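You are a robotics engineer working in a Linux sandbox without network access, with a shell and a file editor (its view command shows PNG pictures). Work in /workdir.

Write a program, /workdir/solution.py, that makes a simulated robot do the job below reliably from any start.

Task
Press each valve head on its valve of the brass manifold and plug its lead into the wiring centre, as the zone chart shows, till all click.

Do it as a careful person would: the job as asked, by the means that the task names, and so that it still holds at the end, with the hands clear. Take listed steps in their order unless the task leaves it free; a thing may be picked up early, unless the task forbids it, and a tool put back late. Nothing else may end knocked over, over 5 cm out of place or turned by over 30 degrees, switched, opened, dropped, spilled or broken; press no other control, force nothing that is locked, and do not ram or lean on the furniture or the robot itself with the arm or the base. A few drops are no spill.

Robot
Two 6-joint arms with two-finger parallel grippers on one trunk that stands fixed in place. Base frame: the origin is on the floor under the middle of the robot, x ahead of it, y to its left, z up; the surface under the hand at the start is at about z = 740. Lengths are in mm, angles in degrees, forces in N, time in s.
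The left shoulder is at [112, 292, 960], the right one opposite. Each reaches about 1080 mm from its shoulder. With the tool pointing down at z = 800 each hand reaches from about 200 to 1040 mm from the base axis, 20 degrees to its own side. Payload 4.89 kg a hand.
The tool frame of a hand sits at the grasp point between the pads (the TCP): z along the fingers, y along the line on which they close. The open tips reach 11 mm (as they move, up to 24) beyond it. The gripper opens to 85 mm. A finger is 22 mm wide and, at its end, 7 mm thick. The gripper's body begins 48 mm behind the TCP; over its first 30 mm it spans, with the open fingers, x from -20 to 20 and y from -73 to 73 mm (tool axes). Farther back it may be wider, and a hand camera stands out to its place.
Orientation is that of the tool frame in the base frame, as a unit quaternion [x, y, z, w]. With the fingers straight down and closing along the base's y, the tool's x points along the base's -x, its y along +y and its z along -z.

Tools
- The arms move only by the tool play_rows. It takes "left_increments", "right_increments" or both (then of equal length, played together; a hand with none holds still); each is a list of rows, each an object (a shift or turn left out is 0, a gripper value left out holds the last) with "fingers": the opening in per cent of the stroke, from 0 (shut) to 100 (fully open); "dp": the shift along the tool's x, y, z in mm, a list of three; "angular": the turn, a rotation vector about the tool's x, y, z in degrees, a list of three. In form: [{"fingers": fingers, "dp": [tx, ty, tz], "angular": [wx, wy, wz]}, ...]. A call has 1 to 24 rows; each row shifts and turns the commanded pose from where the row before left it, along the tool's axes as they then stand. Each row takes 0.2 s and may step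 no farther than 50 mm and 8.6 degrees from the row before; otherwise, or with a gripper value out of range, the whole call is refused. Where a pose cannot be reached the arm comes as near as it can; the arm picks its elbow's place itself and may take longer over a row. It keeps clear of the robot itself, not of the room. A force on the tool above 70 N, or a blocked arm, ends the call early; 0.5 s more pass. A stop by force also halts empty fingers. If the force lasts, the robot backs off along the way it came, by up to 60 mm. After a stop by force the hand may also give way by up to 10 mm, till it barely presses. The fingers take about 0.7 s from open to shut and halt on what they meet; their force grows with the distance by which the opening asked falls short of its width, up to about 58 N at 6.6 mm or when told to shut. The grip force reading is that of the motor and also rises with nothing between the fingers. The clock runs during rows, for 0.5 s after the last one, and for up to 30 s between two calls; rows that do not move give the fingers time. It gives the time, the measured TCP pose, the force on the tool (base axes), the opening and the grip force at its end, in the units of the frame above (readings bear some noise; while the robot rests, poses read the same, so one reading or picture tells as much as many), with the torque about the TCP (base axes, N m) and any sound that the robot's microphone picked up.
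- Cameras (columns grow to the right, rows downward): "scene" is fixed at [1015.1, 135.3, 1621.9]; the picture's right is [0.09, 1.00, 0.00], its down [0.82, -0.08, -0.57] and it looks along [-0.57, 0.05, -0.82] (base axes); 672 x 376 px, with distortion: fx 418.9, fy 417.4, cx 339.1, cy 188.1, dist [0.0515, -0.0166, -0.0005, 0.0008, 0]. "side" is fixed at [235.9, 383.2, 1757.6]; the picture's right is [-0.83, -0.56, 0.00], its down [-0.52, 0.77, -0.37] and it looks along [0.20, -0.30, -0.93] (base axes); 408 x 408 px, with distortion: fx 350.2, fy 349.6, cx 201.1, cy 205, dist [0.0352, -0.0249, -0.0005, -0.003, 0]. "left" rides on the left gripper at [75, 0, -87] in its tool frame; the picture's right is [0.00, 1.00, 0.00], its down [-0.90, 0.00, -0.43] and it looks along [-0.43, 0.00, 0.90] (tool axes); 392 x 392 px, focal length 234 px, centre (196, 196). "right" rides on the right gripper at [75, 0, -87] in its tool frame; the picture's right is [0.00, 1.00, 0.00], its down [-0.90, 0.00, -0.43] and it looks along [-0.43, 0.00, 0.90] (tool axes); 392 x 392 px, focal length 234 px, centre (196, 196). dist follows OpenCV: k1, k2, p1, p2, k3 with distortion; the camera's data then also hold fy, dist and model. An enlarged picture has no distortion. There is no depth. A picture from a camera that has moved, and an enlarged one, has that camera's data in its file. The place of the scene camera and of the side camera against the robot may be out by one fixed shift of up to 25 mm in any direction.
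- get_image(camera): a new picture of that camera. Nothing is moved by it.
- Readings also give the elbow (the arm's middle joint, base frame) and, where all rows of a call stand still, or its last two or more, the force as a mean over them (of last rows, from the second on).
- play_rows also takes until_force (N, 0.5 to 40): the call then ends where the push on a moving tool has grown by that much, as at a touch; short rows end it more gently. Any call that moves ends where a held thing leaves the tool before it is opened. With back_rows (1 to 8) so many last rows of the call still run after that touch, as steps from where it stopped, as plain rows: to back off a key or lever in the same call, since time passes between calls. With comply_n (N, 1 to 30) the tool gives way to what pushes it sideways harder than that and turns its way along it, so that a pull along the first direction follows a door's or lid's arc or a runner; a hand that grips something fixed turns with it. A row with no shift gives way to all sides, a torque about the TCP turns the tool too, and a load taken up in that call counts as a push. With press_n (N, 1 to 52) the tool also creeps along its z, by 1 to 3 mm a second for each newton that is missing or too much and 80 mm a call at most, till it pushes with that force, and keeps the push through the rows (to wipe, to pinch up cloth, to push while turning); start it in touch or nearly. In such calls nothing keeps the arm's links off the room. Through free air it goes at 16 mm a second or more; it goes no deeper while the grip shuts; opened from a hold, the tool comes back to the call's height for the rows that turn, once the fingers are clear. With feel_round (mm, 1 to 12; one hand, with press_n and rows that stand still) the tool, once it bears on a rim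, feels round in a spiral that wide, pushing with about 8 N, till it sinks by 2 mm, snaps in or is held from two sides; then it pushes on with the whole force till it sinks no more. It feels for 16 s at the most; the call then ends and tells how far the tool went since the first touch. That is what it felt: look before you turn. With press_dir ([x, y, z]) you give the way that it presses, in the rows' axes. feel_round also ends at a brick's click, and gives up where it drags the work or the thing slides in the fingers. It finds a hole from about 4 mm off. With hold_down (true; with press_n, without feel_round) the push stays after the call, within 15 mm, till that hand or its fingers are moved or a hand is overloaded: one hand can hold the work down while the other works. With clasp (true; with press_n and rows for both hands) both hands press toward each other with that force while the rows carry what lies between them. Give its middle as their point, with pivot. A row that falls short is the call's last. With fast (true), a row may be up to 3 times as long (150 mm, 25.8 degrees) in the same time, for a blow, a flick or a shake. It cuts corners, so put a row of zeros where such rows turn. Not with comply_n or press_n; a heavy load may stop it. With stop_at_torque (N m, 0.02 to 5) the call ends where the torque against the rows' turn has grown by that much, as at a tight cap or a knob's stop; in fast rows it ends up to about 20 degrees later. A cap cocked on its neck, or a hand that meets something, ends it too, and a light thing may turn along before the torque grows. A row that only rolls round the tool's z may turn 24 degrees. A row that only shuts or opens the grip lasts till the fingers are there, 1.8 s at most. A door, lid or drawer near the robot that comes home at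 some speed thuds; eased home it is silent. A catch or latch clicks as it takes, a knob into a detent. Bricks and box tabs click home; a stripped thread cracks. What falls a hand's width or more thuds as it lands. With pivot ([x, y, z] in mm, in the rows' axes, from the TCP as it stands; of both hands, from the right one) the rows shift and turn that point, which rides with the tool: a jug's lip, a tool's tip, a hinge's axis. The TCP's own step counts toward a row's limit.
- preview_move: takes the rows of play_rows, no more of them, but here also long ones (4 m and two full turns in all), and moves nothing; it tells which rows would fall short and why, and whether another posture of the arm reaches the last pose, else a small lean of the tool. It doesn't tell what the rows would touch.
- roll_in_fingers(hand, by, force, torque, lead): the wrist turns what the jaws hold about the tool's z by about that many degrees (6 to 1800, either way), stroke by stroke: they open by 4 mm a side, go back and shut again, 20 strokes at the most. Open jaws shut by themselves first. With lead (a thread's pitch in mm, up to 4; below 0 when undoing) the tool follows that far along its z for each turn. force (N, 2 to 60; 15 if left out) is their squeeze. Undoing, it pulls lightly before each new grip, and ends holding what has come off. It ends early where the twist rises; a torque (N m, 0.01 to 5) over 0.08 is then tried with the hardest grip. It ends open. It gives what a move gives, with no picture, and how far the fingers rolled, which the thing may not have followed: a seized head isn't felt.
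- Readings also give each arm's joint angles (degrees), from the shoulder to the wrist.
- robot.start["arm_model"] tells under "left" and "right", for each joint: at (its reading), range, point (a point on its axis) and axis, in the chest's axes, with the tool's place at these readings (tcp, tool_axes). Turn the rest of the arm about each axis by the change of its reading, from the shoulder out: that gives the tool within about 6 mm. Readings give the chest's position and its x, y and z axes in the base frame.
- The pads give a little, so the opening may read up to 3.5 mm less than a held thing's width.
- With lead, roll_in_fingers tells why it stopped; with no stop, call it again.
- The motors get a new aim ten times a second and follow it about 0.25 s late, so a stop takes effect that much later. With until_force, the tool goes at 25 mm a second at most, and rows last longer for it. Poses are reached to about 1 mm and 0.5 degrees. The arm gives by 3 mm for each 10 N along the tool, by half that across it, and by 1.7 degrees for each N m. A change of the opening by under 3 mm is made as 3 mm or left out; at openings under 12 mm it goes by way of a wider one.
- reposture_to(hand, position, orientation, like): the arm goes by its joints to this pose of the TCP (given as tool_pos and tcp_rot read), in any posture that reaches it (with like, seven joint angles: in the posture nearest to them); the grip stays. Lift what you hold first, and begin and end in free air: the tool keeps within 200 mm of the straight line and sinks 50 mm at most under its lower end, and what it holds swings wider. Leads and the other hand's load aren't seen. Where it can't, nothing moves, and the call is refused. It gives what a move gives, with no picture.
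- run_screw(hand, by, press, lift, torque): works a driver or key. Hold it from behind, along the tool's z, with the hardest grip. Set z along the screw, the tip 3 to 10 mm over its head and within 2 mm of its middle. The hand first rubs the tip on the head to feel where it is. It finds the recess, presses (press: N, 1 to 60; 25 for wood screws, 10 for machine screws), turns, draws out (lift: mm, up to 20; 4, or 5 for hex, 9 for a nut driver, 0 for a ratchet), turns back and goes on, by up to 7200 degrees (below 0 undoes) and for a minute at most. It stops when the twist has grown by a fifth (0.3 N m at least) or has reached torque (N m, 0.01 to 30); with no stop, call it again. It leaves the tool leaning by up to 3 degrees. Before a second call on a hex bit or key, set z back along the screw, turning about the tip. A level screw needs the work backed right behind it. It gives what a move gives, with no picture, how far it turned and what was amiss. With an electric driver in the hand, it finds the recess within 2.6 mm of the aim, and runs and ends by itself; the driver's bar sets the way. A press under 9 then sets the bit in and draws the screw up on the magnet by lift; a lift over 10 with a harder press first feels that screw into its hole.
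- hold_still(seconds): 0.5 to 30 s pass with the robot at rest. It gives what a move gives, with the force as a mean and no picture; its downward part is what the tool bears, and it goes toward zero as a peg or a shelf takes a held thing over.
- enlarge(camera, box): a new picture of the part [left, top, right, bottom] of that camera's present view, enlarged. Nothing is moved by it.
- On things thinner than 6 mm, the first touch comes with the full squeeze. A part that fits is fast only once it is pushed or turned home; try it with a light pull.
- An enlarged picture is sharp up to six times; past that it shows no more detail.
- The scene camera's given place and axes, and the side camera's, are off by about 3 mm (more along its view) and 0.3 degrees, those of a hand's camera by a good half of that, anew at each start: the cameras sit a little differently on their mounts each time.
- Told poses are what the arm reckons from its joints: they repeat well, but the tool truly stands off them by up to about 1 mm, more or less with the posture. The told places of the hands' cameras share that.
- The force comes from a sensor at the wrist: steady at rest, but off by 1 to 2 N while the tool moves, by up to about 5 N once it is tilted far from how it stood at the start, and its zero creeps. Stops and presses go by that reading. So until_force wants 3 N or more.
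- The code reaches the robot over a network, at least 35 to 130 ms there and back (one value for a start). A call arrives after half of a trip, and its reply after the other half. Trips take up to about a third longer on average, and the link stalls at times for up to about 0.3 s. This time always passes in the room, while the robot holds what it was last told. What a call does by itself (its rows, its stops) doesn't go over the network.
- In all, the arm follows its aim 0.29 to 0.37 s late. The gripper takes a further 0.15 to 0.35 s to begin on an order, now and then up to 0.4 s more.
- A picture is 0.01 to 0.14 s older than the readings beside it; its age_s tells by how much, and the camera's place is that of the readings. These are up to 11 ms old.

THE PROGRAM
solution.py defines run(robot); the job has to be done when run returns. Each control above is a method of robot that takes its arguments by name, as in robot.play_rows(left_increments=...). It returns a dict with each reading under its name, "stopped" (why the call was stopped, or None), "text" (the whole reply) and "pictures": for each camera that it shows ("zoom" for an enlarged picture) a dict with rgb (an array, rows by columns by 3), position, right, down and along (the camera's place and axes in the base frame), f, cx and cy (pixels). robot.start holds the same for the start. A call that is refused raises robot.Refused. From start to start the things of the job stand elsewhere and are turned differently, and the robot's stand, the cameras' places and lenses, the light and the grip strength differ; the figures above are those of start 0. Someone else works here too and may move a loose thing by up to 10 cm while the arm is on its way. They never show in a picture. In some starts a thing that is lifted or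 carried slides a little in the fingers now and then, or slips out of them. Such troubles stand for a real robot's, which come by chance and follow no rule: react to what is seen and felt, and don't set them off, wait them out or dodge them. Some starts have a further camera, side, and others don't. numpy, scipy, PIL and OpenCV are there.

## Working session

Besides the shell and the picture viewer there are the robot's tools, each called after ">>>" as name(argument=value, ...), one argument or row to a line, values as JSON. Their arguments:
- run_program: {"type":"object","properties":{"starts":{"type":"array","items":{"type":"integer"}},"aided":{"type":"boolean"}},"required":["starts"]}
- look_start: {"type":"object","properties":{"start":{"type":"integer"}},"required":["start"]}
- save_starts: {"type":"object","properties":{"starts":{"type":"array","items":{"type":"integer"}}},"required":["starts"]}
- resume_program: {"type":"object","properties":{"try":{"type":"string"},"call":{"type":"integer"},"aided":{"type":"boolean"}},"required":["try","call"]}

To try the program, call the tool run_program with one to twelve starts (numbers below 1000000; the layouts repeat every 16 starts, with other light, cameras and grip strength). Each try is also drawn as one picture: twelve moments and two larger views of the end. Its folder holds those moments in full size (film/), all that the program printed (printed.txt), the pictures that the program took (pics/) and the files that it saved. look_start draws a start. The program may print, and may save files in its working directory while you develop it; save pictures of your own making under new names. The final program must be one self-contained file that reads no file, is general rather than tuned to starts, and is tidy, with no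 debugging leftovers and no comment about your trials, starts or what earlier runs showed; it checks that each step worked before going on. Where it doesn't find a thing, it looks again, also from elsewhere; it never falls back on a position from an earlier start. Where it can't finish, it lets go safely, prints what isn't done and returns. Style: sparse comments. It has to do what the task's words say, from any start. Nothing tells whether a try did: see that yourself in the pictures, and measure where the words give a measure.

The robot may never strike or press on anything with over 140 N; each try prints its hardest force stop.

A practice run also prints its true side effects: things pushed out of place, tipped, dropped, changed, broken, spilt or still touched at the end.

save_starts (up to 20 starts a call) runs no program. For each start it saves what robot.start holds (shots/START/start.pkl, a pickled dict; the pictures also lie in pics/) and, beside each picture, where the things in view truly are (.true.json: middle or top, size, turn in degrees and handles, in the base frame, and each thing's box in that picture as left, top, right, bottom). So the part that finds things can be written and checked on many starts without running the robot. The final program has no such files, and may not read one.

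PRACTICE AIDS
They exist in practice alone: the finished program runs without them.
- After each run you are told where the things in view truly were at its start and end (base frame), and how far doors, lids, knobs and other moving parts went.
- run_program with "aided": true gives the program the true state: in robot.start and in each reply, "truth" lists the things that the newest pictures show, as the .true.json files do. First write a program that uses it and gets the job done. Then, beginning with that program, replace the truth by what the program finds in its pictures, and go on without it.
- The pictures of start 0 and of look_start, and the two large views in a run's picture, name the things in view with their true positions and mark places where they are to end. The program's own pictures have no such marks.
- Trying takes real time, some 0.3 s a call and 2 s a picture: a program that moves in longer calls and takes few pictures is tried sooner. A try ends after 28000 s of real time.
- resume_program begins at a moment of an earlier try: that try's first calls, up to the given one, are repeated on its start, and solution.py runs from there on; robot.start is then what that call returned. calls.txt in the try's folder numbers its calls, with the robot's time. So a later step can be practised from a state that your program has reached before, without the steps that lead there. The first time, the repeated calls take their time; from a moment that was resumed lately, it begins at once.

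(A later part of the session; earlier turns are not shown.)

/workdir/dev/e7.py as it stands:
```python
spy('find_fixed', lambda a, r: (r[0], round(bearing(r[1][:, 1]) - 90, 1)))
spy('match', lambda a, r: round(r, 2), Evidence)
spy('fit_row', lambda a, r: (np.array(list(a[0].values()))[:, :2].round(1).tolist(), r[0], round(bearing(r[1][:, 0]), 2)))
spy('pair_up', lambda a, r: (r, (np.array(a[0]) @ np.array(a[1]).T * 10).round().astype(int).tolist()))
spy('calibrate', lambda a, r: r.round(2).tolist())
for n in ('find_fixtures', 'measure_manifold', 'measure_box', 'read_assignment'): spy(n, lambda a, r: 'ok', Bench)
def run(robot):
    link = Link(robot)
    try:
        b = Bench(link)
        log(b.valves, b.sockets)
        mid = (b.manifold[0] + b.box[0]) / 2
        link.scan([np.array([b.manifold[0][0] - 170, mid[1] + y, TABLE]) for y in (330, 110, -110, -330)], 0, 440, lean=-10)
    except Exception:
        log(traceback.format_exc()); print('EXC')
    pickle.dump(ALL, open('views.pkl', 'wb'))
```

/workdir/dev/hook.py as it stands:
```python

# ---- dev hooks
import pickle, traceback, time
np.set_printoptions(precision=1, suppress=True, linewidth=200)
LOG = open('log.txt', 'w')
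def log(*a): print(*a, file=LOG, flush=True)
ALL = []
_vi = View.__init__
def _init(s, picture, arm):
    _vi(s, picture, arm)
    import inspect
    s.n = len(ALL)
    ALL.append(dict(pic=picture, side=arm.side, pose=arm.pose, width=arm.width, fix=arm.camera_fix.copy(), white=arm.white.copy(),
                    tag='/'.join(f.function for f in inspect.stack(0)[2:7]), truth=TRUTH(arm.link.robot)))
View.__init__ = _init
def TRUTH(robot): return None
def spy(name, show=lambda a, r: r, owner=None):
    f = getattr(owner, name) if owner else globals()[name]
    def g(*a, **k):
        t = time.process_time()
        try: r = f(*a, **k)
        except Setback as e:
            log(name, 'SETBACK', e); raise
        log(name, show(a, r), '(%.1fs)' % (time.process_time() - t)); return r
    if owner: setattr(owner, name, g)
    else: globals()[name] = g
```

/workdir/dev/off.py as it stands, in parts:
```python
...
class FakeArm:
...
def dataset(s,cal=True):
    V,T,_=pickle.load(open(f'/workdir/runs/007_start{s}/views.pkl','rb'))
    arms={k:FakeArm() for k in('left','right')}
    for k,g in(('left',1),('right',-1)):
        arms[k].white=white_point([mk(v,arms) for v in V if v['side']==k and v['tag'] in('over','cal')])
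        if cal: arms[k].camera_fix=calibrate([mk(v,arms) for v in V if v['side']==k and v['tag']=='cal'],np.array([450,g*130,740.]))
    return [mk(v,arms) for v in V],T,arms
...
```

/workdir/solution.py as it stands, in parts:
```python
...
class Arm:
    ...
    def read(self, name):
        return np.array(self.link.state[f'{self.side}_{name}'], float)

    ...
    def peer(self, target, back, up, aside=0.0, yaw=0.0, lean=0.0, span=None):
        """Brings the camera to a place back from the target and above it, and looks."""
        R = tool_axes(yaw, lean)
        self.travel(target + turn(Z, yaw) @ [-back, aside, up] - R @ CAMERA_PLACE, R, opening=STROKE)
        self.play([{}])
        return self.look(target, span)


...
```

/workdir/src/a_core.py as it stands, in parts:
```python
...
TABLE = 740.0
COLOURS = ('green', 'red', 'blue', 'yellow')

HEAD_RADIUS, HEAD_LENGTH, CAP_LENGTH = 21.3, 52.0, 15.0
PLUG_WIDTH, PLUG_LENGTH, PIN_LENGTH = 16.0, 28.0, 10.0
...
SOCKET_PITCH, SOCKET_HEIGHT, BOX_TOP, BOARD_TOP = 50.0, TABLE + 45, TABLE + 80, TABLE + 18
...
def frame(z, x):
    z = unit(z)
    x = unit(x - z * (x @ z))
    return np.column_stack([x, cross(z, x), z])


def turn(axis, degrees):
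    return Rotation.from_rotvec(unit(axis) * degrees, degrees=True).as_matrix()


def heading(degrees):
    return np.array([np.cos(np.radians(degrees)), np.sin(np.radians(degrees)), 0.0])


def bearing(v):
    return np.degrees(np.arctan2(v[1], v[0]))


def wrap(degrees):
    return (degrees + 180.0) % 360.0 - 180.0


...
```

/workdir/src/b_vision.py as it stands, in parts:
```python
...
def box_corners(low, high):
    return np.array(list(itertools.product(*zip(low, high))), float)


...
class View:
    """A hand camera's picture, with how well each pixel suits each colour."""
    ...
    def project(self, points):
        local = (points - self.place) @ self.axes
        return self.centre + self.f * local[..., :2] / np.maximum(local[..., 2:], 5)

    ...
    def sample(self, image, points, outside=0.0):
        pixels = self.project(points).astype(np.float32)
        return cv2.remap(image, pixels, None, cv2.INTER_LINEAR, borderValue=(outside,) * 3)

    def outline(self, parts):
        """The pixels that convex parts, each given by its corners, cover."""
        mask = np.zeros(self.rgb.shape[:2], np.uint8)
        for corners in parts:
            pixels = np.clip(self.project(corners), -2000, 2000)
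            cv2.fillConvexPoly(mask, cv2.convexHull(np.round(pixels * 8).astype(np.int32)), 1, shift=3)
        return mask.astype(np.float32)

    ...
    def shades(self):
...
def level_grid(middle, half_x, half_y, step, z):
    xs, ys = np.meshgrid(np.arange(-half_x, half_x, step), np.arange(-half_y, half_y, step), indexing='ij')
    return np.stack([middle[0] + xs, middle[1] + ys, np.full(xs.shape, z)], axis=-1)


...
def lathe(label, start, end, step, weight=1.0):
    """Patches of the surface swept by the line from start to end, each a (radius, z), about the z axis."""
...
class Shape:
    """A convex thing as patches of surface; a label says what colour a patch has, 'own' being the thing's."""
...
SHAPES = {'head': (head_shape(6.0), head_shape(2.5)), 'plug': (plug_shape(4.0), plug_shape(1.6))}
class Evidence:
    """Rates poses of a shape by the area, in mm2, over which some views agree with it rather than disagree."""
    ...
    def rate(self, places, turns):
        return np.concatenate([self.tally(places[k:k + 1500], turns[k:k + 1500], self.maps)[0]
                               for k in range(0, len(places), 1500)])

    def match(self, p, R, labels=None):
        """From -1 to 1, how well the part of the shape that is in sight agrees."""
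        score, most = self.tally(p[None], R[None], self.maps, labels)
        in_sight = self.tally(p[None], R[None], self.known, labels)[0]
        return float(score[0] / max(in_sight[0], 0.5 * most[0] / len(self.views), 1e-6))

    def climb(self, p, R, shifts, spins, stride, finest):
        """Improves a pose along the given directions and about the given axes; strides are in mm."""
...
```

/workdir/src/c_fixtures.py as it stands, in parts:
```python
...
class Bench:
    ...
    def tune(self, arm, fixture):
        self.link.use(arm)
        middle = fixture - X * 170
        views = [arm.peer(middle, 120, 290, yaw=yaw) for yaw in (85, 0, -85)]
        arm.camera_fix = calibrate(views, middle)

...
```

>>> run_program(
  starts=[17,19,27,28],
)

```text
start 17: the program ran to its end; ended at 123 s after 83 calls; force stops 0; side effects: none; picture: runs/010_start17/film.png
truly, at the start (base frame, mm): green valve lead middle [612.0, 32.0, 753.0]; green valve head middle [674.0, -91.0, 761.0], turned -166.0 degrees; green zone plug middle [513.0, 106.0, 748.0], turned 180.0 degrees; red valve lead middle [511.0, -119.0, 744.0]; red valve head middle [446.0, 53.0, 761.0], turned 176.0 degrees; red zone plug middle [545.0, -64.0, 748.0], turned -11.0 degrees; blue valve lead middle [477.0, -260.0, 744.0]; blue valve head middle [425.0, -75.0, 761.0], turned -85.0 degrees; blue zone plug middle [499.0, -114.0, 748.0], turned -6.0 degrees; yellow valve lead middle [628.0, 304.0, 743.0]; yellow valve head middle [572.0, 138.0, 766.0], turned 170.0 degrees; yellow zone plug middle [624.0, 138.0, 748.0], turned 170.0 degrees; zone chart middle [926.0, -59.0, 876.0], turned -91.0 degrees
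truly, at the end (base frame, mm): green valve lead middle [612.0, 32.0, 753.0]; green valve head middle [674.0, -91.0, 761.0], turned -166.0 degrees; green zone plug middle [513.0, 106.0, 748.0], turned 180.0 degrees; red valve lead middle [511.0, -119.0, 744.0]; red valve head middle [446.0, 53.0, 761.0], turned 176.0 degrees; red zone plug middle [545.0, -64.0, 748.0], turned -11.0 degrees; blue valve lead middle [477.0, -260.0, 744.0]; blue valve head middle [425.0, -75.0, 761.0], turned -85.0 degrees; blue zone plug middle [499.0, -114.0, 748.0], turned -6.0 degrees; yellow valve lead middle [628.0, 304.0, 743.0]; yellow valve head middle [572.0, 138.0, 766.0], turned 170.0 degrees; yellow zone plug middle [624.0, 138.0, 748.0], turned 170.0 degrees

start 19: the program ran to its end; ended at 125 s after 84 calls; force stops 0; side effects: none; picture: runs/010_start19/film.png
truly, at the start (base frame, mm): green valve lead middle [451.0, 16.0, 760.0]; green valve head middle [494.0, -131.0, 766.0], turned 124.0 degrees; green zone plug middle [458.0, 84.0, 748.0], turned 180.0 degrees; red valve lead middle [569.0, -172.0, 747.0]; red valve head middle [604.0, -62.0, 761.0], turned -169.0 degrees; red zone plug middle [559.0, -79.0, 748.0], turned -8.0 degrees; blue valve lead middle [425.0, -213.0, 744.0]; blue valve head middle [346.0, -60.0, 761.0], turned -29.0 degrees; blue zone plug middle [440.0, -88.0, 748.0], turned -1.0 degrees; yellow valve lead middle [509.0, 227.0, 749.0]; yellow valve head middle [390.0, 66.0, 761.0], turned -166.0 degrees; yellow zone plug middle [566.0, 88.0, 748.0], turned 172.0 degrees; zone chart middle [926.0, 136.0, 876.0], turned -82.0 degrees
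truly, at the end (base frame, mm): green valve lead middle [451.0, 16.0, 760.0]; green valve head middle [494.0, -131.0, 766.0], turned 124.0 degrees; green zone plug middle [458.0, 84.0, 748.0], turned 180.0 degrees; red valve lead middle [569.0, -172.0, 747.0]; red valve head middle [604.0, -62.0, 761.0], turned -169.0 degrees; red zone plug middle [559.0, -79.0, 748.0], turned -8.0 degrees; blue valve lead middle [425.0, -213.0, 744.0]; blue valve head middle [346.0, -60.0, 761.0], turned -29.0 degrees; blue zone plug middle [440.0, -88.0, 748.0], turned -1.0 degrees; yellow valve lead middle [509.0, 227.0, 749.0]; yellow valve head middle [390.0, 66.0, 761.0], turned -166.0 degrees; yellow zone plug middle [566.0, 88.0, 748.0], turned 172.0 degrees

start 27: the program ran to its end; ended at 126 s after 87 calls; force stops 0; side effects: none; picture: runs/010_start27/film.png
truly, at the start (base frame, mm): green valve lead middle [455.0, 118.0, 745.0]; green valve head middle [373.0, 2.0, 761.0], turned 109.0 degrees; green zone plug middle [414.0, 79.0, 748.0], turned -169.0 degrees; red valve lead middle [484.0, -303.0, 746.0]; red valve head middle [573.0, -150.0, 761.0], turned 167.0 degrees; red zone plug middle [510.0, -184.0, 748.0], turned 0.0 degrees; blue valve lead middle [417.0, -237.0, 745.0]; blue valve head middle [407.0, -83.0, 762.0], turned -50.0 degrees; blue zone plug middle [357.0, -100.0, 748.0], turned -1.0 degrees; yellow valve lead middle [562.0, 83.0, 757.0]; yellow valve head middle [490.0, -6.0, 761.0], turned -94.0 degrees; yellow zone plug middle [502.0, 60.0, 748.0], turned 170.0 degrees; zone chart middle [854.0, 25.0, 876.0], turned -104.0 degrees
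truly, at the end (base frame, mm): green valve lead middle [455.0, 118.0, 745.0]; green valve head middle [373.0, 2.0, 761.0], turned 109.0 degrees; green zone plug middle [414.0, 79.0, 748.0], turned -169.0 degrees; red valve lead middle [484.0, -303.0, 746.0]; red valve head middle [573.0, -150.0, 761.0], turned 167.0 degrees; red zone plug middle [510.0, -184.0, 748.0], turned 0.0 degrees; blue valve lead middle [417.0, -237.0, 745.0]; blue valve head middle [407.0, -83.0, 762.0], turned -50.0 degrees; blue zone plug middle [357.0, -100.0, 748.0], turned -1.0 degrees; yellow valve lead middle [562.0, 83.0, 757.0]; yellow valve head middle [490.0, -6.0, 761.0], turned -94.0 degrees; yellow zone plug middle [502.0, 60.0, 748.0], turned 170.0 degrees

start 28: the program ran to its end; ended at 119 s after 84 calls; force stops 0; side effects: none; picture: runs/010_start28/film.png
truly, at the start (base frame, mm): green valve lead middle [304.0, 111.0, 711.0]; green valve head middle [331.0, 20.0, 762.0], turned -147.0 degrees; green zone plug middle [413.0, 44.0, 748.0], turned -175.0 degrees; red valve lead middle [456.0, -243.0, 744.0]; red valve head middle [523.0, -122.0, 761.0], turned 122.0 degrees; red zone plug middle [477.0, -154.0, 748.0], turned 13.0 degrees; blue valve lead middle [363.0, -246.0, 744.0]; blue valve head middle [355.0, -72.0, 761.0], turned 135.0 degrees; blue zone plug middle [403.0, -134.0, 748.0], turned -7.0 degrees; yellow valve lead middle [571.0, 83.0, 762.0]; yellow valve head middle [502.0, 31.0, 761.0], turned -90.0 degrees; yellow zone plug middle [499.0, 105.0, 748.0], turned 170.0 degrees; zone chart middle [849.0, 22.0, 876.0], turned -90.0 degrees
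truly, at the end (base frame, mm): green valve lead middle [304.0, 111.0, 711.0]; green valve head middle [331.0, 20.0, 762.0], turned -147.0 degrees; green zone plug middle [413.0, 44.0, 748.0], turned -175.0 degrees; red valve lead middle [456.0, -243.0, 744.0]; red valve head middle [523.0, -122.0, 761.0], turned 122.0 degrees; red zone plug middle [477.0, -154.0, 748.0], turned 13.0 degrees; blue valve lead middle [363.0, -246.0, 744.0]; blue valve head middle [355.0, -72.0, 761.0], turned 135.0 degrees; blue zone plug middle [403.0, -134.0, 748.0], turned -7.0 degrees; yellow valve lead middle [571.0, 83.0, 762.0]; yellow valve head middle [502.0, 31.0, 761.0], turned -90.0 degrees; yellow zone plug middle [499.0, 105.0, 748.0], turned 170.0 degrees
```

```bash
cd /workdir; for s in 17 19 27 28; do echo == $s; sed 's/ ([0-9.]*s)//; s/np.float64//g; s/array//g' runs/010_start$s/log.txt | grep -v ' ok\|^{' | tr '\n' ';' | cut -c1-1500; echo; done
```

```text
== 17
match 0.75;find_fixed (([935.9, -62.6, 879. ]), (-0.1));match 0.8;find_fixed (([727. , 149.4, 740. ]), (-0.1));match 0.74;find_fixed (([ 702.1, -200.3,  740. ]), (-0.2));calibrate [-0.14, -2.01, 0.88, -0.15, 0.09, 0.03];match 0.82;match 0.89;match 0.89;match 0.82;fit_row ([[725.9, 242.1], [725.9, 180.8], [725.6, 118.2], [725.8, 57.0]], ([725.8, 149.5, 740. ]), (-0.05));calibrate [0.08, 0.53, 1.54, -0.14, 0.16, 0.06];fit_row ([[696.9, -125.8], [696.9, -175.0], [697.1, -225.8], [697.1, -275.0]], ([ 697. , -200.4,  740. ]), (0.08));pair_up ((0, 1, 2, 3), [[10, -1, -1, 2], [-1, 10, 4, -1], [0, 4, 10, 0], [2, -1, 1, 10]]);pair_up ((2, 0, 3, 1), [[1, 5, 10, 0], [10, 3, 0, -1], [-1, -1, 1, 10], [3, 10, 6, -1]]);

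== 19
match 0.8;find_fixed (([929.4, 137.4, 879. ]), (9.2));match 0.77;find_fixed (([676.7, 150.9, 740. ]), (-0.1));match 0.83;find_fixed (([ 651.7, -198. ,  740. ]), (-0.6));calibrate [-0.85, -0.75, 0.12, -0.01, -0.03, -0.0];match 0.86;match 0.92;match 0.92;match 0.85;fit_row ([[674.1, 243.2], [674.0, 180.2], [673.7, 119.5], [673.8, 56.5]], ([673.9, 149.9, 740. ]), (-0.09));calibrate [-0.82, 0.42, 0.93, -0.23, -0.08, -0.03];fit_row ([[648.1, -125.9], [648.1, -174.9], [648.1, -225.6], [648.0, -274.6]], ([ 648.1, -200.3,  740. ]), (-0.04));pair_up ((0, 1, 2, 3), [[10, -1, 0, 2], [-2, 10, 4, -2], [0, 4, 10, 1], [2, -2, 1, 10]]);pair_up ((2, 0, 3, 1), [[1, 6, 9, 1], [10, 3, 1, 0], [-2, -1, 2, 9], [3, 10, 5, -1]]);

== 27
match 0.85;find_fixed (([861. ,  21.8, 879. ]), (-13.6));match 0.78;find_fixed (([627.2,  50. , 740. ]), (0.3));match 0.81;find_fixed (([ 601.4, -300. ,  740. ]), (-0.1));calibrate [1.7, -0.45, -0.22, -0.05, -0.11, -0.05];match 0.86;match 0.9;match 0.9;match 0.83;fit_row ([[624.0, 143.2], [624.2, 81.5], [624.2, 19.8], [624.4, -42.1]], ([624.2,  50.6, 740. ]), (0.13));calibrate [1.02, -0.38, 0.42, 0.05, -0.01, -0.01];fit_row ([[598.6, -224.5], [598.6, -274.2], [598.6, -324.3], [598.5, -374.0]], ([ 598.6, -299.3,  740. ]), (-0.02));pair_up ((0, 1, 2, 3), [[10, -1, 0, 2], [-1, 10, 4, -2], [0, 4, 10, 0], [2, -1, 0, 10]]);pair_up ((2, 0, 3, 1), [[2, 6, 10, 0], [10, 3, 1, -1], [-2, -1, 1, 10], [3, 10, 6, -1]]);

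== 28
match 0.8;find_fixed (([855.3,  20.8, 879. ]), (0.4));match 0.7;find_fixed (([629.2,  98.5, 740. ]), (0.2));match 0.88;find_fixed (([ 603.6, -249.7,  740. ]), (0.0));calibrate [1.3, -1.67, 0.11, -0.02, 0.09, 0.03];match 0.84;match 0.91;match 0.92;match 0.85;fit_row ([[624.9, 192.9], [625.1, 130.9], [624.8, 69.0], [625.0, 6.9]], ([625. ,  99.9, 740. ]), (-0.02));calibrate [0.54, 0.01, 1.83, 0.11, 0.02, 0.0];fit_row ([[600.0, -174.1], [599.9, -224.1], [600.3, -274.4], [600.3, -324.5]], ([ 600.1, -249.3,  740. ]), (0.15));pair_up ((0, 1, 2, 3), [[0, -1, 0, 2], [0, 10, 4, -2], [0, 4, 10, 0], [-1, -2, 0, 10]]);pair_up ((2, 0, 3, 1), [[2, 5, 9, 2], [9, 3, 1, 0], [-1, -1, 1, 9], [3, 10, 5, -1]]);
```

```bash
cd /workdir; python3 - <<'E'
s=open('src/c_fixtures.py').read()
s=s.replace('''        views = [arm.peer(middle, 120, 290, yaw=yaw) for yaw in (85, 0, -85)]
''','''        views = [arm.peer(middle, back, up, yaw=yaw)
                 for back, up, yaw in ((100, 270, 85), (190, 330, 0), (60, 200, 0), (-20, 290, 0), (100, 270, -85))]
''')
open('src/c_fixtures.py','w').write(s)
E
cat src/*.py dev/hook.py dev/e7.py > solution.py; python3 -c "import ast;ast.parse(open('solution.py').read())"
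```

```text
(no output)
```

>>> run_program(
  starts=[17,19,20,26],
)

```text
start 17: the program ran to its end; ended at 133 s after 95 calls; force stops 0; side effects: none; picture: runs/011_start17/film.png
truly, at the start (base frame, mm): green valve lead middle [612.0, 32.0, 753.0]; green valve head middle [674.0, -91.0, 761.0], turned -166.0 degrees; green zone plug middle [513.0, 106.0, 748.0], turned 180.0 degrees; red valve lead middle [511.0, -119.0, 744.0]; red valve head middle [446.0, 53.0, 761.0], turned 176.0 degrees; red zone plug middle [545.0, -64.0, 748.0], turned -11.0 degrees; blue valve lead middle [477.0, -260.0, 744.0]; blue valve head middle [425.0, -75.0, 761.0], turned -85.0 degrees; blue zone plug middle [499.0, -114.0, 748.0], turned -6.0 degrees; yellow valve lead middle [628.0, 304.0, 743.0]; yellow valve head middle [572.0, 138.0, 766.0], turned 170.0 degrees; yellow zone plug middle [624.0, 138.0, 748.0], turned 170.0 degrees; zone chart middle [926.0, -59.0, 876.0], turned -91.0 degrees
truly, at the end (base frame, mm): green valve lead middle [612.0, 32.0, 753.0]; green valve head middle [674.0, -91.0, 761.0], turned -166.0 degrees; green zone plug middle [513.0, 106.0, 748.0], turned 180.0 degrees; red valve lead middle [511.0, -119.0, 744.0]; red valve head middle [446.0, 53.0, 761.0], turned 176.0 degrees; red zone plug middle [545.0, -64.0, 748.0], turned -11.0 degrees; blue valve lead middle [477.0, -260.0, 744.0]; blue valve head middle [425.0, -75.0, 761.0], turned -85.0 degrees; blue zone plug middle [499.0, -114.0, 748.0], turned -6.0 degrees; yellow valve lead middle [628.0, 304.0, 743.0]; yellow valve head middle [572.0, 138.0, 766.0], turned 170.0 degrees; yellow zone plug middle [624.0, 138.0, 748.0], turned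 170.0 degrees

start 19: the program ran to its end; ended at 134 s after 96 calls; force stops 0; side effects: none; picture: runs/011_start19/film.png
truly, at the start (base frame, mm): green valve lead middle [451.0, 16.0, 760.0]; green valve head middle [494.0, -131.0, 766.0], turned 124.0 degrees; green zone plug middle [458.0, 84.0, 748.0], turned 180.0 degrees; red valve lead middle [569.0, -172.0, 747.0]; red valve head middle [604.0, -62.0, 761.0], turned -169.0 degrees; red zone plug middle [559.0, -79.0, 748.0], turned -8.0 degrees; blue valve lead middle [425.0, -213.0, 744.0]; blue valve head middle [346.0, -60.0, 761.0], turned -29.0 degrees; blue zone plug middle [440.0, -88.0, 748.0], turned -1.0 degrees; yellow valve lead middle [509.0, 227.0, 749.0]; yellow valve head middle [390.0, 66.0, 761.0], turned -166.0 degrees; yellow zone plug middle [566.0, 88.0, 748.0], turned 172.0 degrees; zone chart middle [926.0, 136.0, 876.0], turned -82.0 degrees
truly, at the end (base frame, mm): green valve lead middle [451.0, 16.0, 760.0]; green valve head middle [494.0, -131.0, 766.0], turned 124.0 degrees; green zone plug middle [458.0, 84.0, 748.0], turned 180.0 degrees; red valve lead middle [569.0, -172.0, 747.0]; red valve head middle [604.0, -62.0, 761.0], turned -169.0 degrees; red zone plug middle [559.0, -79.0, 748.0], turned -8.0 degrees; blue valve lead middle [425.0, -213.0, 744.0]; blue valve head middle [346.0, -60.0, 761.0], turned -29.0 degrees; blue zone plug middle [440.0, -88.0, 748.0], turned -1.0 degrees; yellow valve lead middle [509.0, 227.0, 749.0]; yellow valve head middle [390.0, 66.0, 761.0], turned -166.0 degrees; yellow zone plug middle [566.0, 88.0, 748.0], turned 172.0 degrees

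start 20: the program ran to its end; ended at 133 s after 94 calls; force stops 0; side effects: none; picture: runs/011_start20/film.png
truly, at the start (base frame, mm): green valve lead middle [495.0, 274.0, 743.0]; green valve head middle [380.0, 142.0, 766.0], turned 147.0 degrees; green zone plug middle [428.0, 122.0, 748.0], turned 147.0 degrees; red valve lead middle [449.0, -174.0, 744.0]; red valve head middle [573.0, -92.0, 761.0], turned 92.0 degrees; red zone plug middle [510.0, -134.0, 748.0], turned 0.0 degrees; blue valve lead middle [307.0, -97.0, 727.0]; blue valve head middle [422.0, -74.0, 761.0], turned -103.0 degrees; blue zone plug middle [389.0, -142.0, 748.0], turned -17.0 degrees; yellow valve lead middle [559.0, 130.0, 770.0]; yellow valve head middle [496.0, -21.0, 762.0], turned 4.0 degrees; yellow zone plug middle [505.0, 64.0, 748.0], turned -177.0 degrees; zone chart middle [809.0, -104.0, 876.0], turned -98.0 degrees
truly, at the end (base frame, mm): green valve lead middle [495.0, 274.0, 743.0]; green valve head middle [380.0, 142.0, 766.0], turned 147.0 degrees; green zone plug middle [428.0, 122.0, 748.0], turned 147.0 degrees; red valve lead middle [449.0, -174.0, 744.0]; red valve head middle [573.0, -92.0, 761.0], turned 92.0 degrees; red zone plug middle [510.0, -134.0, 748.0], turned 0.0 degrees; blue valve lead middle [307.0, -97.0, 727.0]; blue valve head middle [422.0, -74.0, 761.0], turned -103.0 degrees; blue zone plug middle [389.0, -142.0, 748.0], turned -17.0 degrees; yellow valve lead middle [559.0, 130.0, 770.0]; yellow valve head middle [496.0, -21.0, 762.0], turned 4.0 degrees; yellow zone plug middle [505.0, 64.0, 748.0], turned -177.0 degrees

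start 26: the program ran to its end; ended at 137 s after 96 calls; force stops 0; side effects: none; picture: runs/011_start26/film.png
truly, at the start (base frame, mm): green valve lead middle [266.0, 173.0, 744.0]; green valve head middle [339.0, 26.0, 761.0], turned 12.0 degrees; green zone plug middle [327.0, 126.0, 748.0], turned 169.0 degrees; red valve lead middle [383.0, -245.0, 744.0]; red valve head middle [472.0, -129.0, 761.0], turned 171.0 degrees; red zone plug middle [410.0, -84.0, 748.0], turned 0.0 degrees; blue valve lead middle [358.0, -125.0, 751.0]; blue valve head middle [237.0, -66.0, 761.0], turned 59.0 degrees; blue zone plug middle [317.0, -111.0, 748.0], turned -2.0 degrees; yellow valve lead middle [331.0, 212.0, 747.0]; yellow valve head middle [248.0, 56.0, 762.0], turned 173.0 degrees; yellow zone plug middle [394.0, 162.0, 748.0], turned -162.0 degrees; zone chart middle [691.0, 0.0, 876.0], turned -91.0 degrees
truly, at the end (base frame, mm): green valve lead middle [266.0, 173.0, 744.0]; green valve head middle [339.0, 26.0, 761.0], turned 12.0 degrees; green zone plug middle [327.0, 126.0, 748.0], turned 169.0 degrees; red valve lead middle [383.0, -245.0, 744.0]; red valve head middle [472.0, -129.0, 761.0], turned 171.0 degrees; red zone plug middle [410.0, -84.0, 748.0], turned 0.0 degrees; blue valve lead middle [358.0, -125.0, 751.0]; blue valve head middle [237.0, -66.0, 761.0], turned 59.0 degrees; blue zone plug middle [317.0, -111.0, 748.0], turned -2.0 degrees; yellow valve lead middle [331.0, 212.0, 747.0]; yellow valve head middle [248.0, 56.0, 762.0], turned 173.0 degrees; yellow zone plug middle [394.0, 162.0, 748.0], turned -162.0 degrees
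```

```bash
cd /workdir; for s in 17 19 20 26; do echo == $s; sed 's/ ([0-9.]*s)//; s/np.float64//g; s/array//g' runs/011_start$s/log.txt | grep 'calib\|fit_row\|SETB\|Error' | cut -c1-300; done
```

```text
== 17
calibrate [0.53, -1.44, -1.43, -0.07, -0.04, 0.11]
fit_row ([[725.2, 242.9], [725.2, 181.0], [725.5, 119.2], [725.5, 57.2]], ([725.3, 150.1, 740. ]), (0.09))
calibrate [-0.01, 0.29, -0.35, -0.23, 0.21, 0.03]
fit_row ([[697.2, -125.6], [697.2, -175.3], [697.2, -225.6], [697.2, -275.3]], ([ 697.2, -200.4,  740. ]), (0.02))
== 19
calibrate [-0.81, -0.88, 3.66, 0.01, -0.04, -0.03]
fit_row ([[675.2, 242.6], [675.2, 180.6], [675.2, 119.0], [675.5, 57.0]], ([675.3, 149.8, 740. ]), (0.09))
calibrate [-1.15, 0.26, -1.52, -0.3, -0.01, -0.06]
fit_row ([[648.4, -125.5], [648.4, -175.1], [648.2, -225.7], [648.2, -275.3]], ([ 648.3, -200.4,  740. ]), (-0.11))
== 20
calibrate [0.55, -1.51, -2.74, 0.03, 0.02, -0.01]
fit_row ([[624.2, 193.4], [624.3, 131.5], [624.0, 69.6], [624.2, 7.6]], ([624.2, 100.5, 740. ]), (-0.03))
calibrate [1.37, -2.31, 0.52, -0.26, -0.02, -0.05]
fit_row ([[598.6, -174.0], [598.5, -223.6], [598.3, -274.1], [598.2, -323.7]], ([ 598.4, -248.9,  740. ]), (-0.16))
== 26
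calibrate [1.63, 0.47, 0.19, -0.06, -0.06, 0.13]
fit_row ([[524.6, 243.2], [524.5, 181.3], [524.7, 119.2], [524.7, 57.5]], ([524.6, 150.3, 740. ]), (0.04))
calibrate [-0.49, 0.56, -0.61, 0.09, -0.08, -0.11]
fit_row ([[498.1, -125.8], [497.9, -175.4], [498.0, -225.9], [497.8, -275.4]], ([ 497.9, -200.6,  740. ]), (-0.09))
```

```bash
cd /workdir; cat > src/d_things.py <<'E'
# ---------------------------------------------------------------- heads, plugs and leads

def stub_shape(step):
    """The sleeve and the first stretch of lead where they leave a head, along the head's x."""
    along_z = (lathe('white', (4, HEAD_RADIUS + 1), (4, HEAD_RADIUS + 9), step, 0.5)
               + lathe('own', (2.2, HEAD_RADIUS + 11), (2.2, HEAD_RADIUS + 22), step))
    R = turn(Y, 90)
    return Shape(step, [(label, points @ R.T + Z * STUB_LEVEL, normals @ R.T, areas)
                        for label, points, normals, areas in along_z])


def drum(radius, low, high):
    return np.array([radius * heading(angle) + Z * z for angle in range(0, 360, 20) for z in (low, high)])


class Thing:
    """A head (z toward its cap, x toward its lead) or a plug (z toward its pin) where it was seen."""

    def __init__(self, kind, colour, p, R, match=1.0):
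        self.kind, self.colour, self.p, self.R, self.match = kind, colour, p, R, match

    @property
    def name(self):
        return f'{self.colour} {self.kind}'

    @property
    def axis(self):
        return self.R[:, 2]

    def placed(self, points):
        return self.p + points @ self.R.T

    def hull(self, margin=0.0):
        if self.kind == 'head':
            return self.placed(drum(HEAD_RADIUS + margin, -HEAD_LENGTH / 2 - margin, HEAD_LENGTH / 2 + margin))
        half = np.array([PLUG_WIDTH, PLUG_WIDTH, PLUG_LENGTH]) / 2 + margin
        return self.placed(box_corners(-half, half))

    def claims(self, margin=2.0):
        if self.kind == 'plug':
            return [(self.colour, self.hull(margin))]
        cap = drum(HEAD_RADIUS + margin, HEAD_LENGTH / 2 - CAP_LENGTH - margin, HEAD_LENGTH / 2 + margin)
        return [(self.colour, self.placed(cap)), ('white', self.hull(margin))]


def colour_spots(views, colour, grid, size, claimed, count):
    """The places in a stack of level grids at which the views best agree on a patch of the colour."""
    total, weight = 0.0, 0.3
    flat = grid.reshape(-1, grid.shape[2], 3)
    for view in views:
        free = view.shades[colour] * view.clear * (1 - view.outline([part for c, part in claimed if c == colour]))
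        blur = size * view.f / np.linalg.norm(view.place - grid.mean(axis=(0, 1, 2)))
        total = total + np.sqrt(view.sample(cv2.GaussianBlur(free.astype(np.float32), (0, 0), blur), flat))
        weight = weight + view.sample(view.clear, flat)
    score, points, spots = (total / weight).ravel(), grid.reshape(-1, 3), []
    while len(spots) < count and score.max() > 0.3:
        spots.append(points[np.argmax(score)])
        score[np.linalg.norm((points - spots[-1]) * [1, 1, 0.5], axis=1) < 4 * size] = 0
    return spots


def resting_poses(kind, spot, level):
    """Ways in which a thing with its coloured part near spot can rest on a level surface."""
    lying = [frame(heading(yaw), Z) for yaw in range(0, 360, 15)]
    if kind == 'plug':
        poses, step = [(Z * PLUG_WIDTH / 2, R) for R in lying], 4.0
    else:
        poses, step = [(Z * HEAD_RADIUS - R[:, 2] * (HEAD_LENGTH - CAP_LENGTH) / 2, R) for R in lying], 6.0
        poses += [(Z * HEAD_LENGTH / 2, frame(up, X)) for up in (Z, -Z)]
    about = level_grid(spot, 2 * step, 2 * step, step * 0.99, level).reshape(-1, 1, 3)
    places = about + np.array([p for p, _ in poses])
    return places.reshape(-1, 3), np.tile([R for _, R in poses], (len(about), 1, 1))


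def find_thing(views, kind, colour, middle, half, claimed):
    """Searches the bench about middle for a head or plug; None if nothing like it is there."""
    size, lever = (7.0, 26.0) if kind == 'head' else (4.0, 16.0)
    grid = np.array([level_grid(middle, *half, 5.0, z) for z in TABLE + np.array([8, 22, 36, 50, 70, 90])])
    near = middle if max(half) < 150 else None
    coarse, fine = (Evidence(views, shape, colour, near, claimed) for shape in SHAPES[kind])
    fits = []
    for spot in colour_spots(views, colour, grid, size, claimed, 4):
        for level in {TABLE, BOARD_TOP, max(BOARD_TOP, spot[2] - size * 2.5)}:
            places, turns = resting_poses(kind, spot, level)
            best = np.argmax(coarse.rate(places, turns))
            fits.append(coarse.climb(places[best], turns[best], [X, Y], [Z / lever], 2, 1))
    if not fits:
        return None
    p, R, _ = max(fits, key=lambda fit: fit[2])
    p, R, resting = fine.climb(p, R, [X, Y], [Z / lever], 1, 0.1)
    spins = R.T[:2] / lever if kind == 'head' else R.T / lever
    p_free, R_free, free = fine.climb(*coarse.climb(p, R, np.eye(3), spins, 2, 1)[:2], np.eye(3), spins, 1, 0.1)
    if free > resting * FREE_GAIN or (near is not None and np.linalg.norm(p_free - p) > 2):
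        p, R = p_free, R_free
    thing = Thing(kind, colour, p, R, min(fine.match(p, R), fine.match(p, R, ['own'])))
    if kind == 'head':
        turns = R @ Rotation.from_rotvec(np.outer(range(0, 360, 5), Z), degrees=True).as_matrix()
        stub = Evidence(views, stub_shape(1.5), colour, near, claimed + thing.claims(1))
        thing.R = turns[np.argmax(stub.rate(np.tile(p, (len(turns), 1)), turns))]
    return thing if thing.match > 0.3 else None
E
sed -i 's/^HEAD_RADIUS, HEAD_LENGTH, CAP_LENGTH = 21.3, 52.0, 15.0/HEAD_RADIUS, HEAD_LENGTH, CAP_LENGTH, STUB_LEVEL = 21.3, 52.0, 15.0, -18.0/' src/a_core.py
cat >> dev/off.py <<'E'
def load(path):
    V=pickle.load(open(path,'rb')); out=[]
    for v in V:
        a=FakeArm(); a.pose=v['pose']; a.width=v['width']; a.camera_fix=v['fix']; a.white=v['white']
        w=View(v['pic'],a); w.tag=v['tag']; w.side=v['side']; w.truth=v.get('truth'); out.append(w)
    return out
MAN={0:(625,250),1:(725,150),2:(675,200),3:(675,150),4:(625,100),5:(625,150),6:(625,100),7:(625,100),8:(625,200),9:(625,200),10:(525,150),11:(625,50),12:(625,100)}
def tname(kind,colour): return f'{colour} valve head' if kind=='head' else f'{colour} zone plug'
def draw(v,things):
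    im=(v.rgb[:,:,::-1]*255).astype('u1').copy(); k=2; im=cv2.resize(im,None,fx=k,fy=k,interpolation=cv2.INTER_CUBIC)
    for t in things:
        if t is None: continue
        P=lambda x:np.round((v.project(x)+.5)*k-.5).astype('i4')
        cv2.polylines(im,[cv2.convexHull(P(t.hull()))],True,(255,0,255),1)
        cv2.line(im,tuple(P(t.p).tolist()),tuple(P(t.p+t.axis*35).tolist()),(255,255,0),1)
        if t.kind=='head':
            b=t.p+t.axis*STUB_LEVEL; cv2.line(im,tuple(P(b+t.R[:,0]*21).tolist()),tuple(P(b+t.R[:,0]*42).tolist()),(0,0,0),2)
    return im[::-1,::-1]
E
cat > tmp/t.py <<'E'
exec(open('dev/off.py').read())
FREE_GAIN=1.03
for s in map(int,sys.argv[1:]):
    V,T,arms=dataset(s); m=np.array([*MAN[s%16],740.])
    claimed=[('yellow',m+box_corners((-22,-155,20),(22,155,90))),('white',m+box_corners((-25,-470,18),(50,-230,80)))]
    for kind in('head','plug'):
        for c in COLOURS:
            t=T[tname(kind,c)]; views=[v for v in V if v.tag==t['name']]
            if len(views)<2: continue
            t0=time.time(); th=find_thing(views,kind,c,np.array(t['centre'])+[5,-5,0],(70,70),claimed)
            if th is None: print(s,kind,c,'NONE'); continue
            claimed=claimed+th.claims()
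            print(s,kind,c,th.p-t['centre'],'m%.2f'%th.match,'tilt %.1f/%s'%(np.degrees(np.arccos(th.axis[2])),t['tilt']),'yaw %.1f'%wrap(bearing(th.axis)-t['yaw']-90) if kind=='plug' else 'exit %.0f up %.2f'%(wrap(bearing(th.R[:,0])-t['yaw']),th.R[2,0]),'%.1fs'%(time.time()-t0))
E
python3 tmp/t.py 16 17 18 19 20
```

```text
16 head green [ 0.  -1.2  0.3] m0.71 tilt 90.0/91 exit 3 up -0.17 0.3s
16 head red [ 0.1 -0.1  0.3] m0.81 tilt 90.0/90 exit 2 up -0.17 0.3s
16 head blue [ 0.4 -0.5 -0.7] m0.78 tilt 90.0/90 exit 180 up 0.09 0.3s
16 head yellow [-0.3 -1.6 -0.7] m0.66 tilt 90.0/90 exit 179 up 0.09 0.3s
16 plug red [ 0.4 -0.6  1.8] m0.84 tilt 90.4/90 yaw -0.2 0.2s
16 plug blue [ 0.2 -0.2  0. ] m0.90 tilt 90.0/90 yaw -0.2 0.2s
16 plug yellow [ 0.7 -1.2  0. ] m0.85 tilt 90.0/90 yaw -0.4 0.2s
17 head red [0.  0.9 0.3] m0.80 tilt 90.0/90 exit -0 up -0.50 0.3s
17 head blue [-1.  -0.4  0.3] m0.86 tilt 90.0/90 exit -0 up -0.09 0.3s
17 head yellow [0.  0.2 0. ] m0.91 tilt 0.0/0 exit -89 up 0.00 0.3s
17 plug green [-0.8 -1.3  0. ] m0.84 tilt 90.0/90 yaw 0.0 0.2s
17 plug red [-1.1 -0.2  0. ] m0.89 tilt 90.0/90 yaw 0.9 0.2s
17 plug blue [-1.1 -0.5  0. ] m0.88 tilt 90.0/90 yaw -0.3 0.2s
18 head green [ 0.1 -0.7  0.3] m0.79 tilt 90.0/91 exit 3 up -0.26 0.3s
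18 head red [-0.3 -1.   2.5] m0.81 tilt 91.1/90 exit 180 up -0.00 0.4s
18 head blue [ 0.6 -1.3  0.3] m0.84 tilt 90.0/90 exit 0 up -0.17 0.3s
18 head yellow [ 0.1 -1.5  0.3] m0.61 tilt 90.0/90 exit 0 up -0.09 0.4s
18 plug green [ 0.5 -1.3  0. ] m0.85 tilt 90.0/90 yaw 0.0 0.2s
18 plug red [ 0.5 -0.3  0. ] m0.88 tilt 90.0/90 yaw -0.2 0.4s
18 plug blue [-0.1 -1.1  0. ] m0.89 tilt 90.0/90 yaw 0.1 0.3s
18 plug yellow [ 0.3 -0.6  0. ] m0.89 tilt 90.0/90 yaw 0.2 0.3s
19 head green NONE
19 head red [-0.1 -0.6  2.8] m0.86 tilt 91.1/90 exit 180 up 0.50 0.3s
19 head blue [-0.1 -1.   0.3] m0.89 tilt 90.0/90 exit -2 up -0.00 0.4s
19 head yellow [ 0.5 -0.7  2.7] m0.75 tilt 92.8/90 exit 180 up 0.26 0.4s
19 plug green [-0.4 -0.8  0. ] m0.83 tilt 90.0/90 yaw 0.0 0.2s
19 plug red [-0.6 -0.6  0. ] m0.89 tilt 90.0/90 yaw -0.3 0.3s
19 plug blue [-0.2 -0.5  0. ] m0.88 tilt 90.0/90 yaw -0.3 0.3s
19 plug yellow [ 0. -1.  0.] m0.85 tilt 90.0/90 yaw 0.2 0.2s
20 head green [-1.1  0.8  0. ] m0.89 tilt 0.0/0 exit -88 up 0.00 0.3s
20 head red [-0.4  0.5  0.3] m0.77 tilt 90.0/90 exit 0 up -0.17 0.3s
20 head blue [-0.4  0.9  0.3] m0.73 tilt 90.0/90 exit 179 up 0.17 0.3s
20 head yellow [-1.1  0.1 -0.7] m0.60 tilt 90.0/90 exit 1 up -0.09 0.4s
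20 plug green [-0.   0.5  0. ] m0.83 tilt 90.0/90 yaw 0.3 0.3s
20 plug red [-0.2  1.   0. ] m0.89 tilt 90.0/90 yaw -0.4 0.3s
20 plug blue [-0.2  1.1  0. ] m0.90 tilt 90.0/90 yaw -0.7 0.3s
20 plug yellow [-0.7  0.7  0. ] m0.83 tilt 90.0/90 yaw 0.1 0.3s
```

```bash
cd /workdir; cat > tmp/t2.py <<'E'
exec(open('dev/off.py').read())
FREE_GAIN=1.03
ims=[]
for run,s in (('011',17),('011',19),('011',20),('011',26),('010',27),('010',28)):
    V=load(f'runs/{run}_start{s}/views.pkl')[-4:]; m=np.array([*MAN[s%16],740.])
    T={t['name']:t for t in pickle.load(open(f'shots/{s%16}/start.pkl','rb')).get('truth',[])} or None
    claimed=[('yellow',m+box_corners((-22,-155,20),(22,155,90))),('white',m+box_corners((-25,-470,18),(50,-230,80)))]
    things=[]; t0=time.time(); line=''
    for kind in('head','plug'):
        for c in COLOURS:
            th=find_thing(V,kind,c,m+[-150,-175,0],(220,560),claimed)
            line+=f' {c[0]}{kind[0]} '+('NONE' if th is None else '%.2f z%.0f t%.0f'%(th.match,th.p[2]-740,np.degrees(np.arccos(th.axis[2]))))
            if th: claimed=claimed+th.claims(); things.append(th)
    print(s,line,'%.1fs'%(time.time()-t0))
    if s in(19,26,17): ims.append(np.hstack([draw(v,things)[200:] for v in V[1:3]]))
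cv2.imwrite('tmp/a.png',np.vstack(ims))
E
python3 tmp/t2.py
```

```text
17  gh 0.74 z21 t90 rh 0.82 z21 t90 bh 0.82 z21 t90 yh 0.72 z26 t0 gp 0.69 z8 t90 rp 0.74 z8 t90 bp 0.74 z8 t90 yp 0.48 z8 t90 4.3s
19  gh NONE rh 0.87 z21 t90 bh 0.86 z21 t90 yh 0.60 z21 t90 gp 0.66 z8 t90 rp 0.72 z9 t90 bp 0.77 z8 t90 yp 0.49 z8 t90 4.5s
20  gh 0.66 z26 t0 rh 0.71 z21 t90 bh 0.59 z21 t90 yh NONE gp 0.59 z8 t90 rp 0.73 z10 t92 bp 0.70 z8 t90 yp NONE 3.9s
26  gh 0.72 z21 t90 rh 0.80 z21 t90 bh 0.72 z21 t90 yh 0.69 z21 t90 gp 0.68 z8 t90 rp NONE bp 0.78 z8 t90 yp 0.48 z5 t100 4.4s
27  gh 0.68 z21 t90 rh 0.72 z21 t90 bh 0.73 z21 t90 yh NONE gp 0.67 z8 t90 rp 0.75 z9 t91 bp 0.59 z7 t90 yp NONE 4.8s
28  gh 0.68 z24 t96 rh 0.72 z21 t90 bh 0.61 z21 t90 yh NONE gp 0.55 z8 t90 rp 0.71 z11 t92 bp 0.77 z12 t84 yp NONE 4.6s
```

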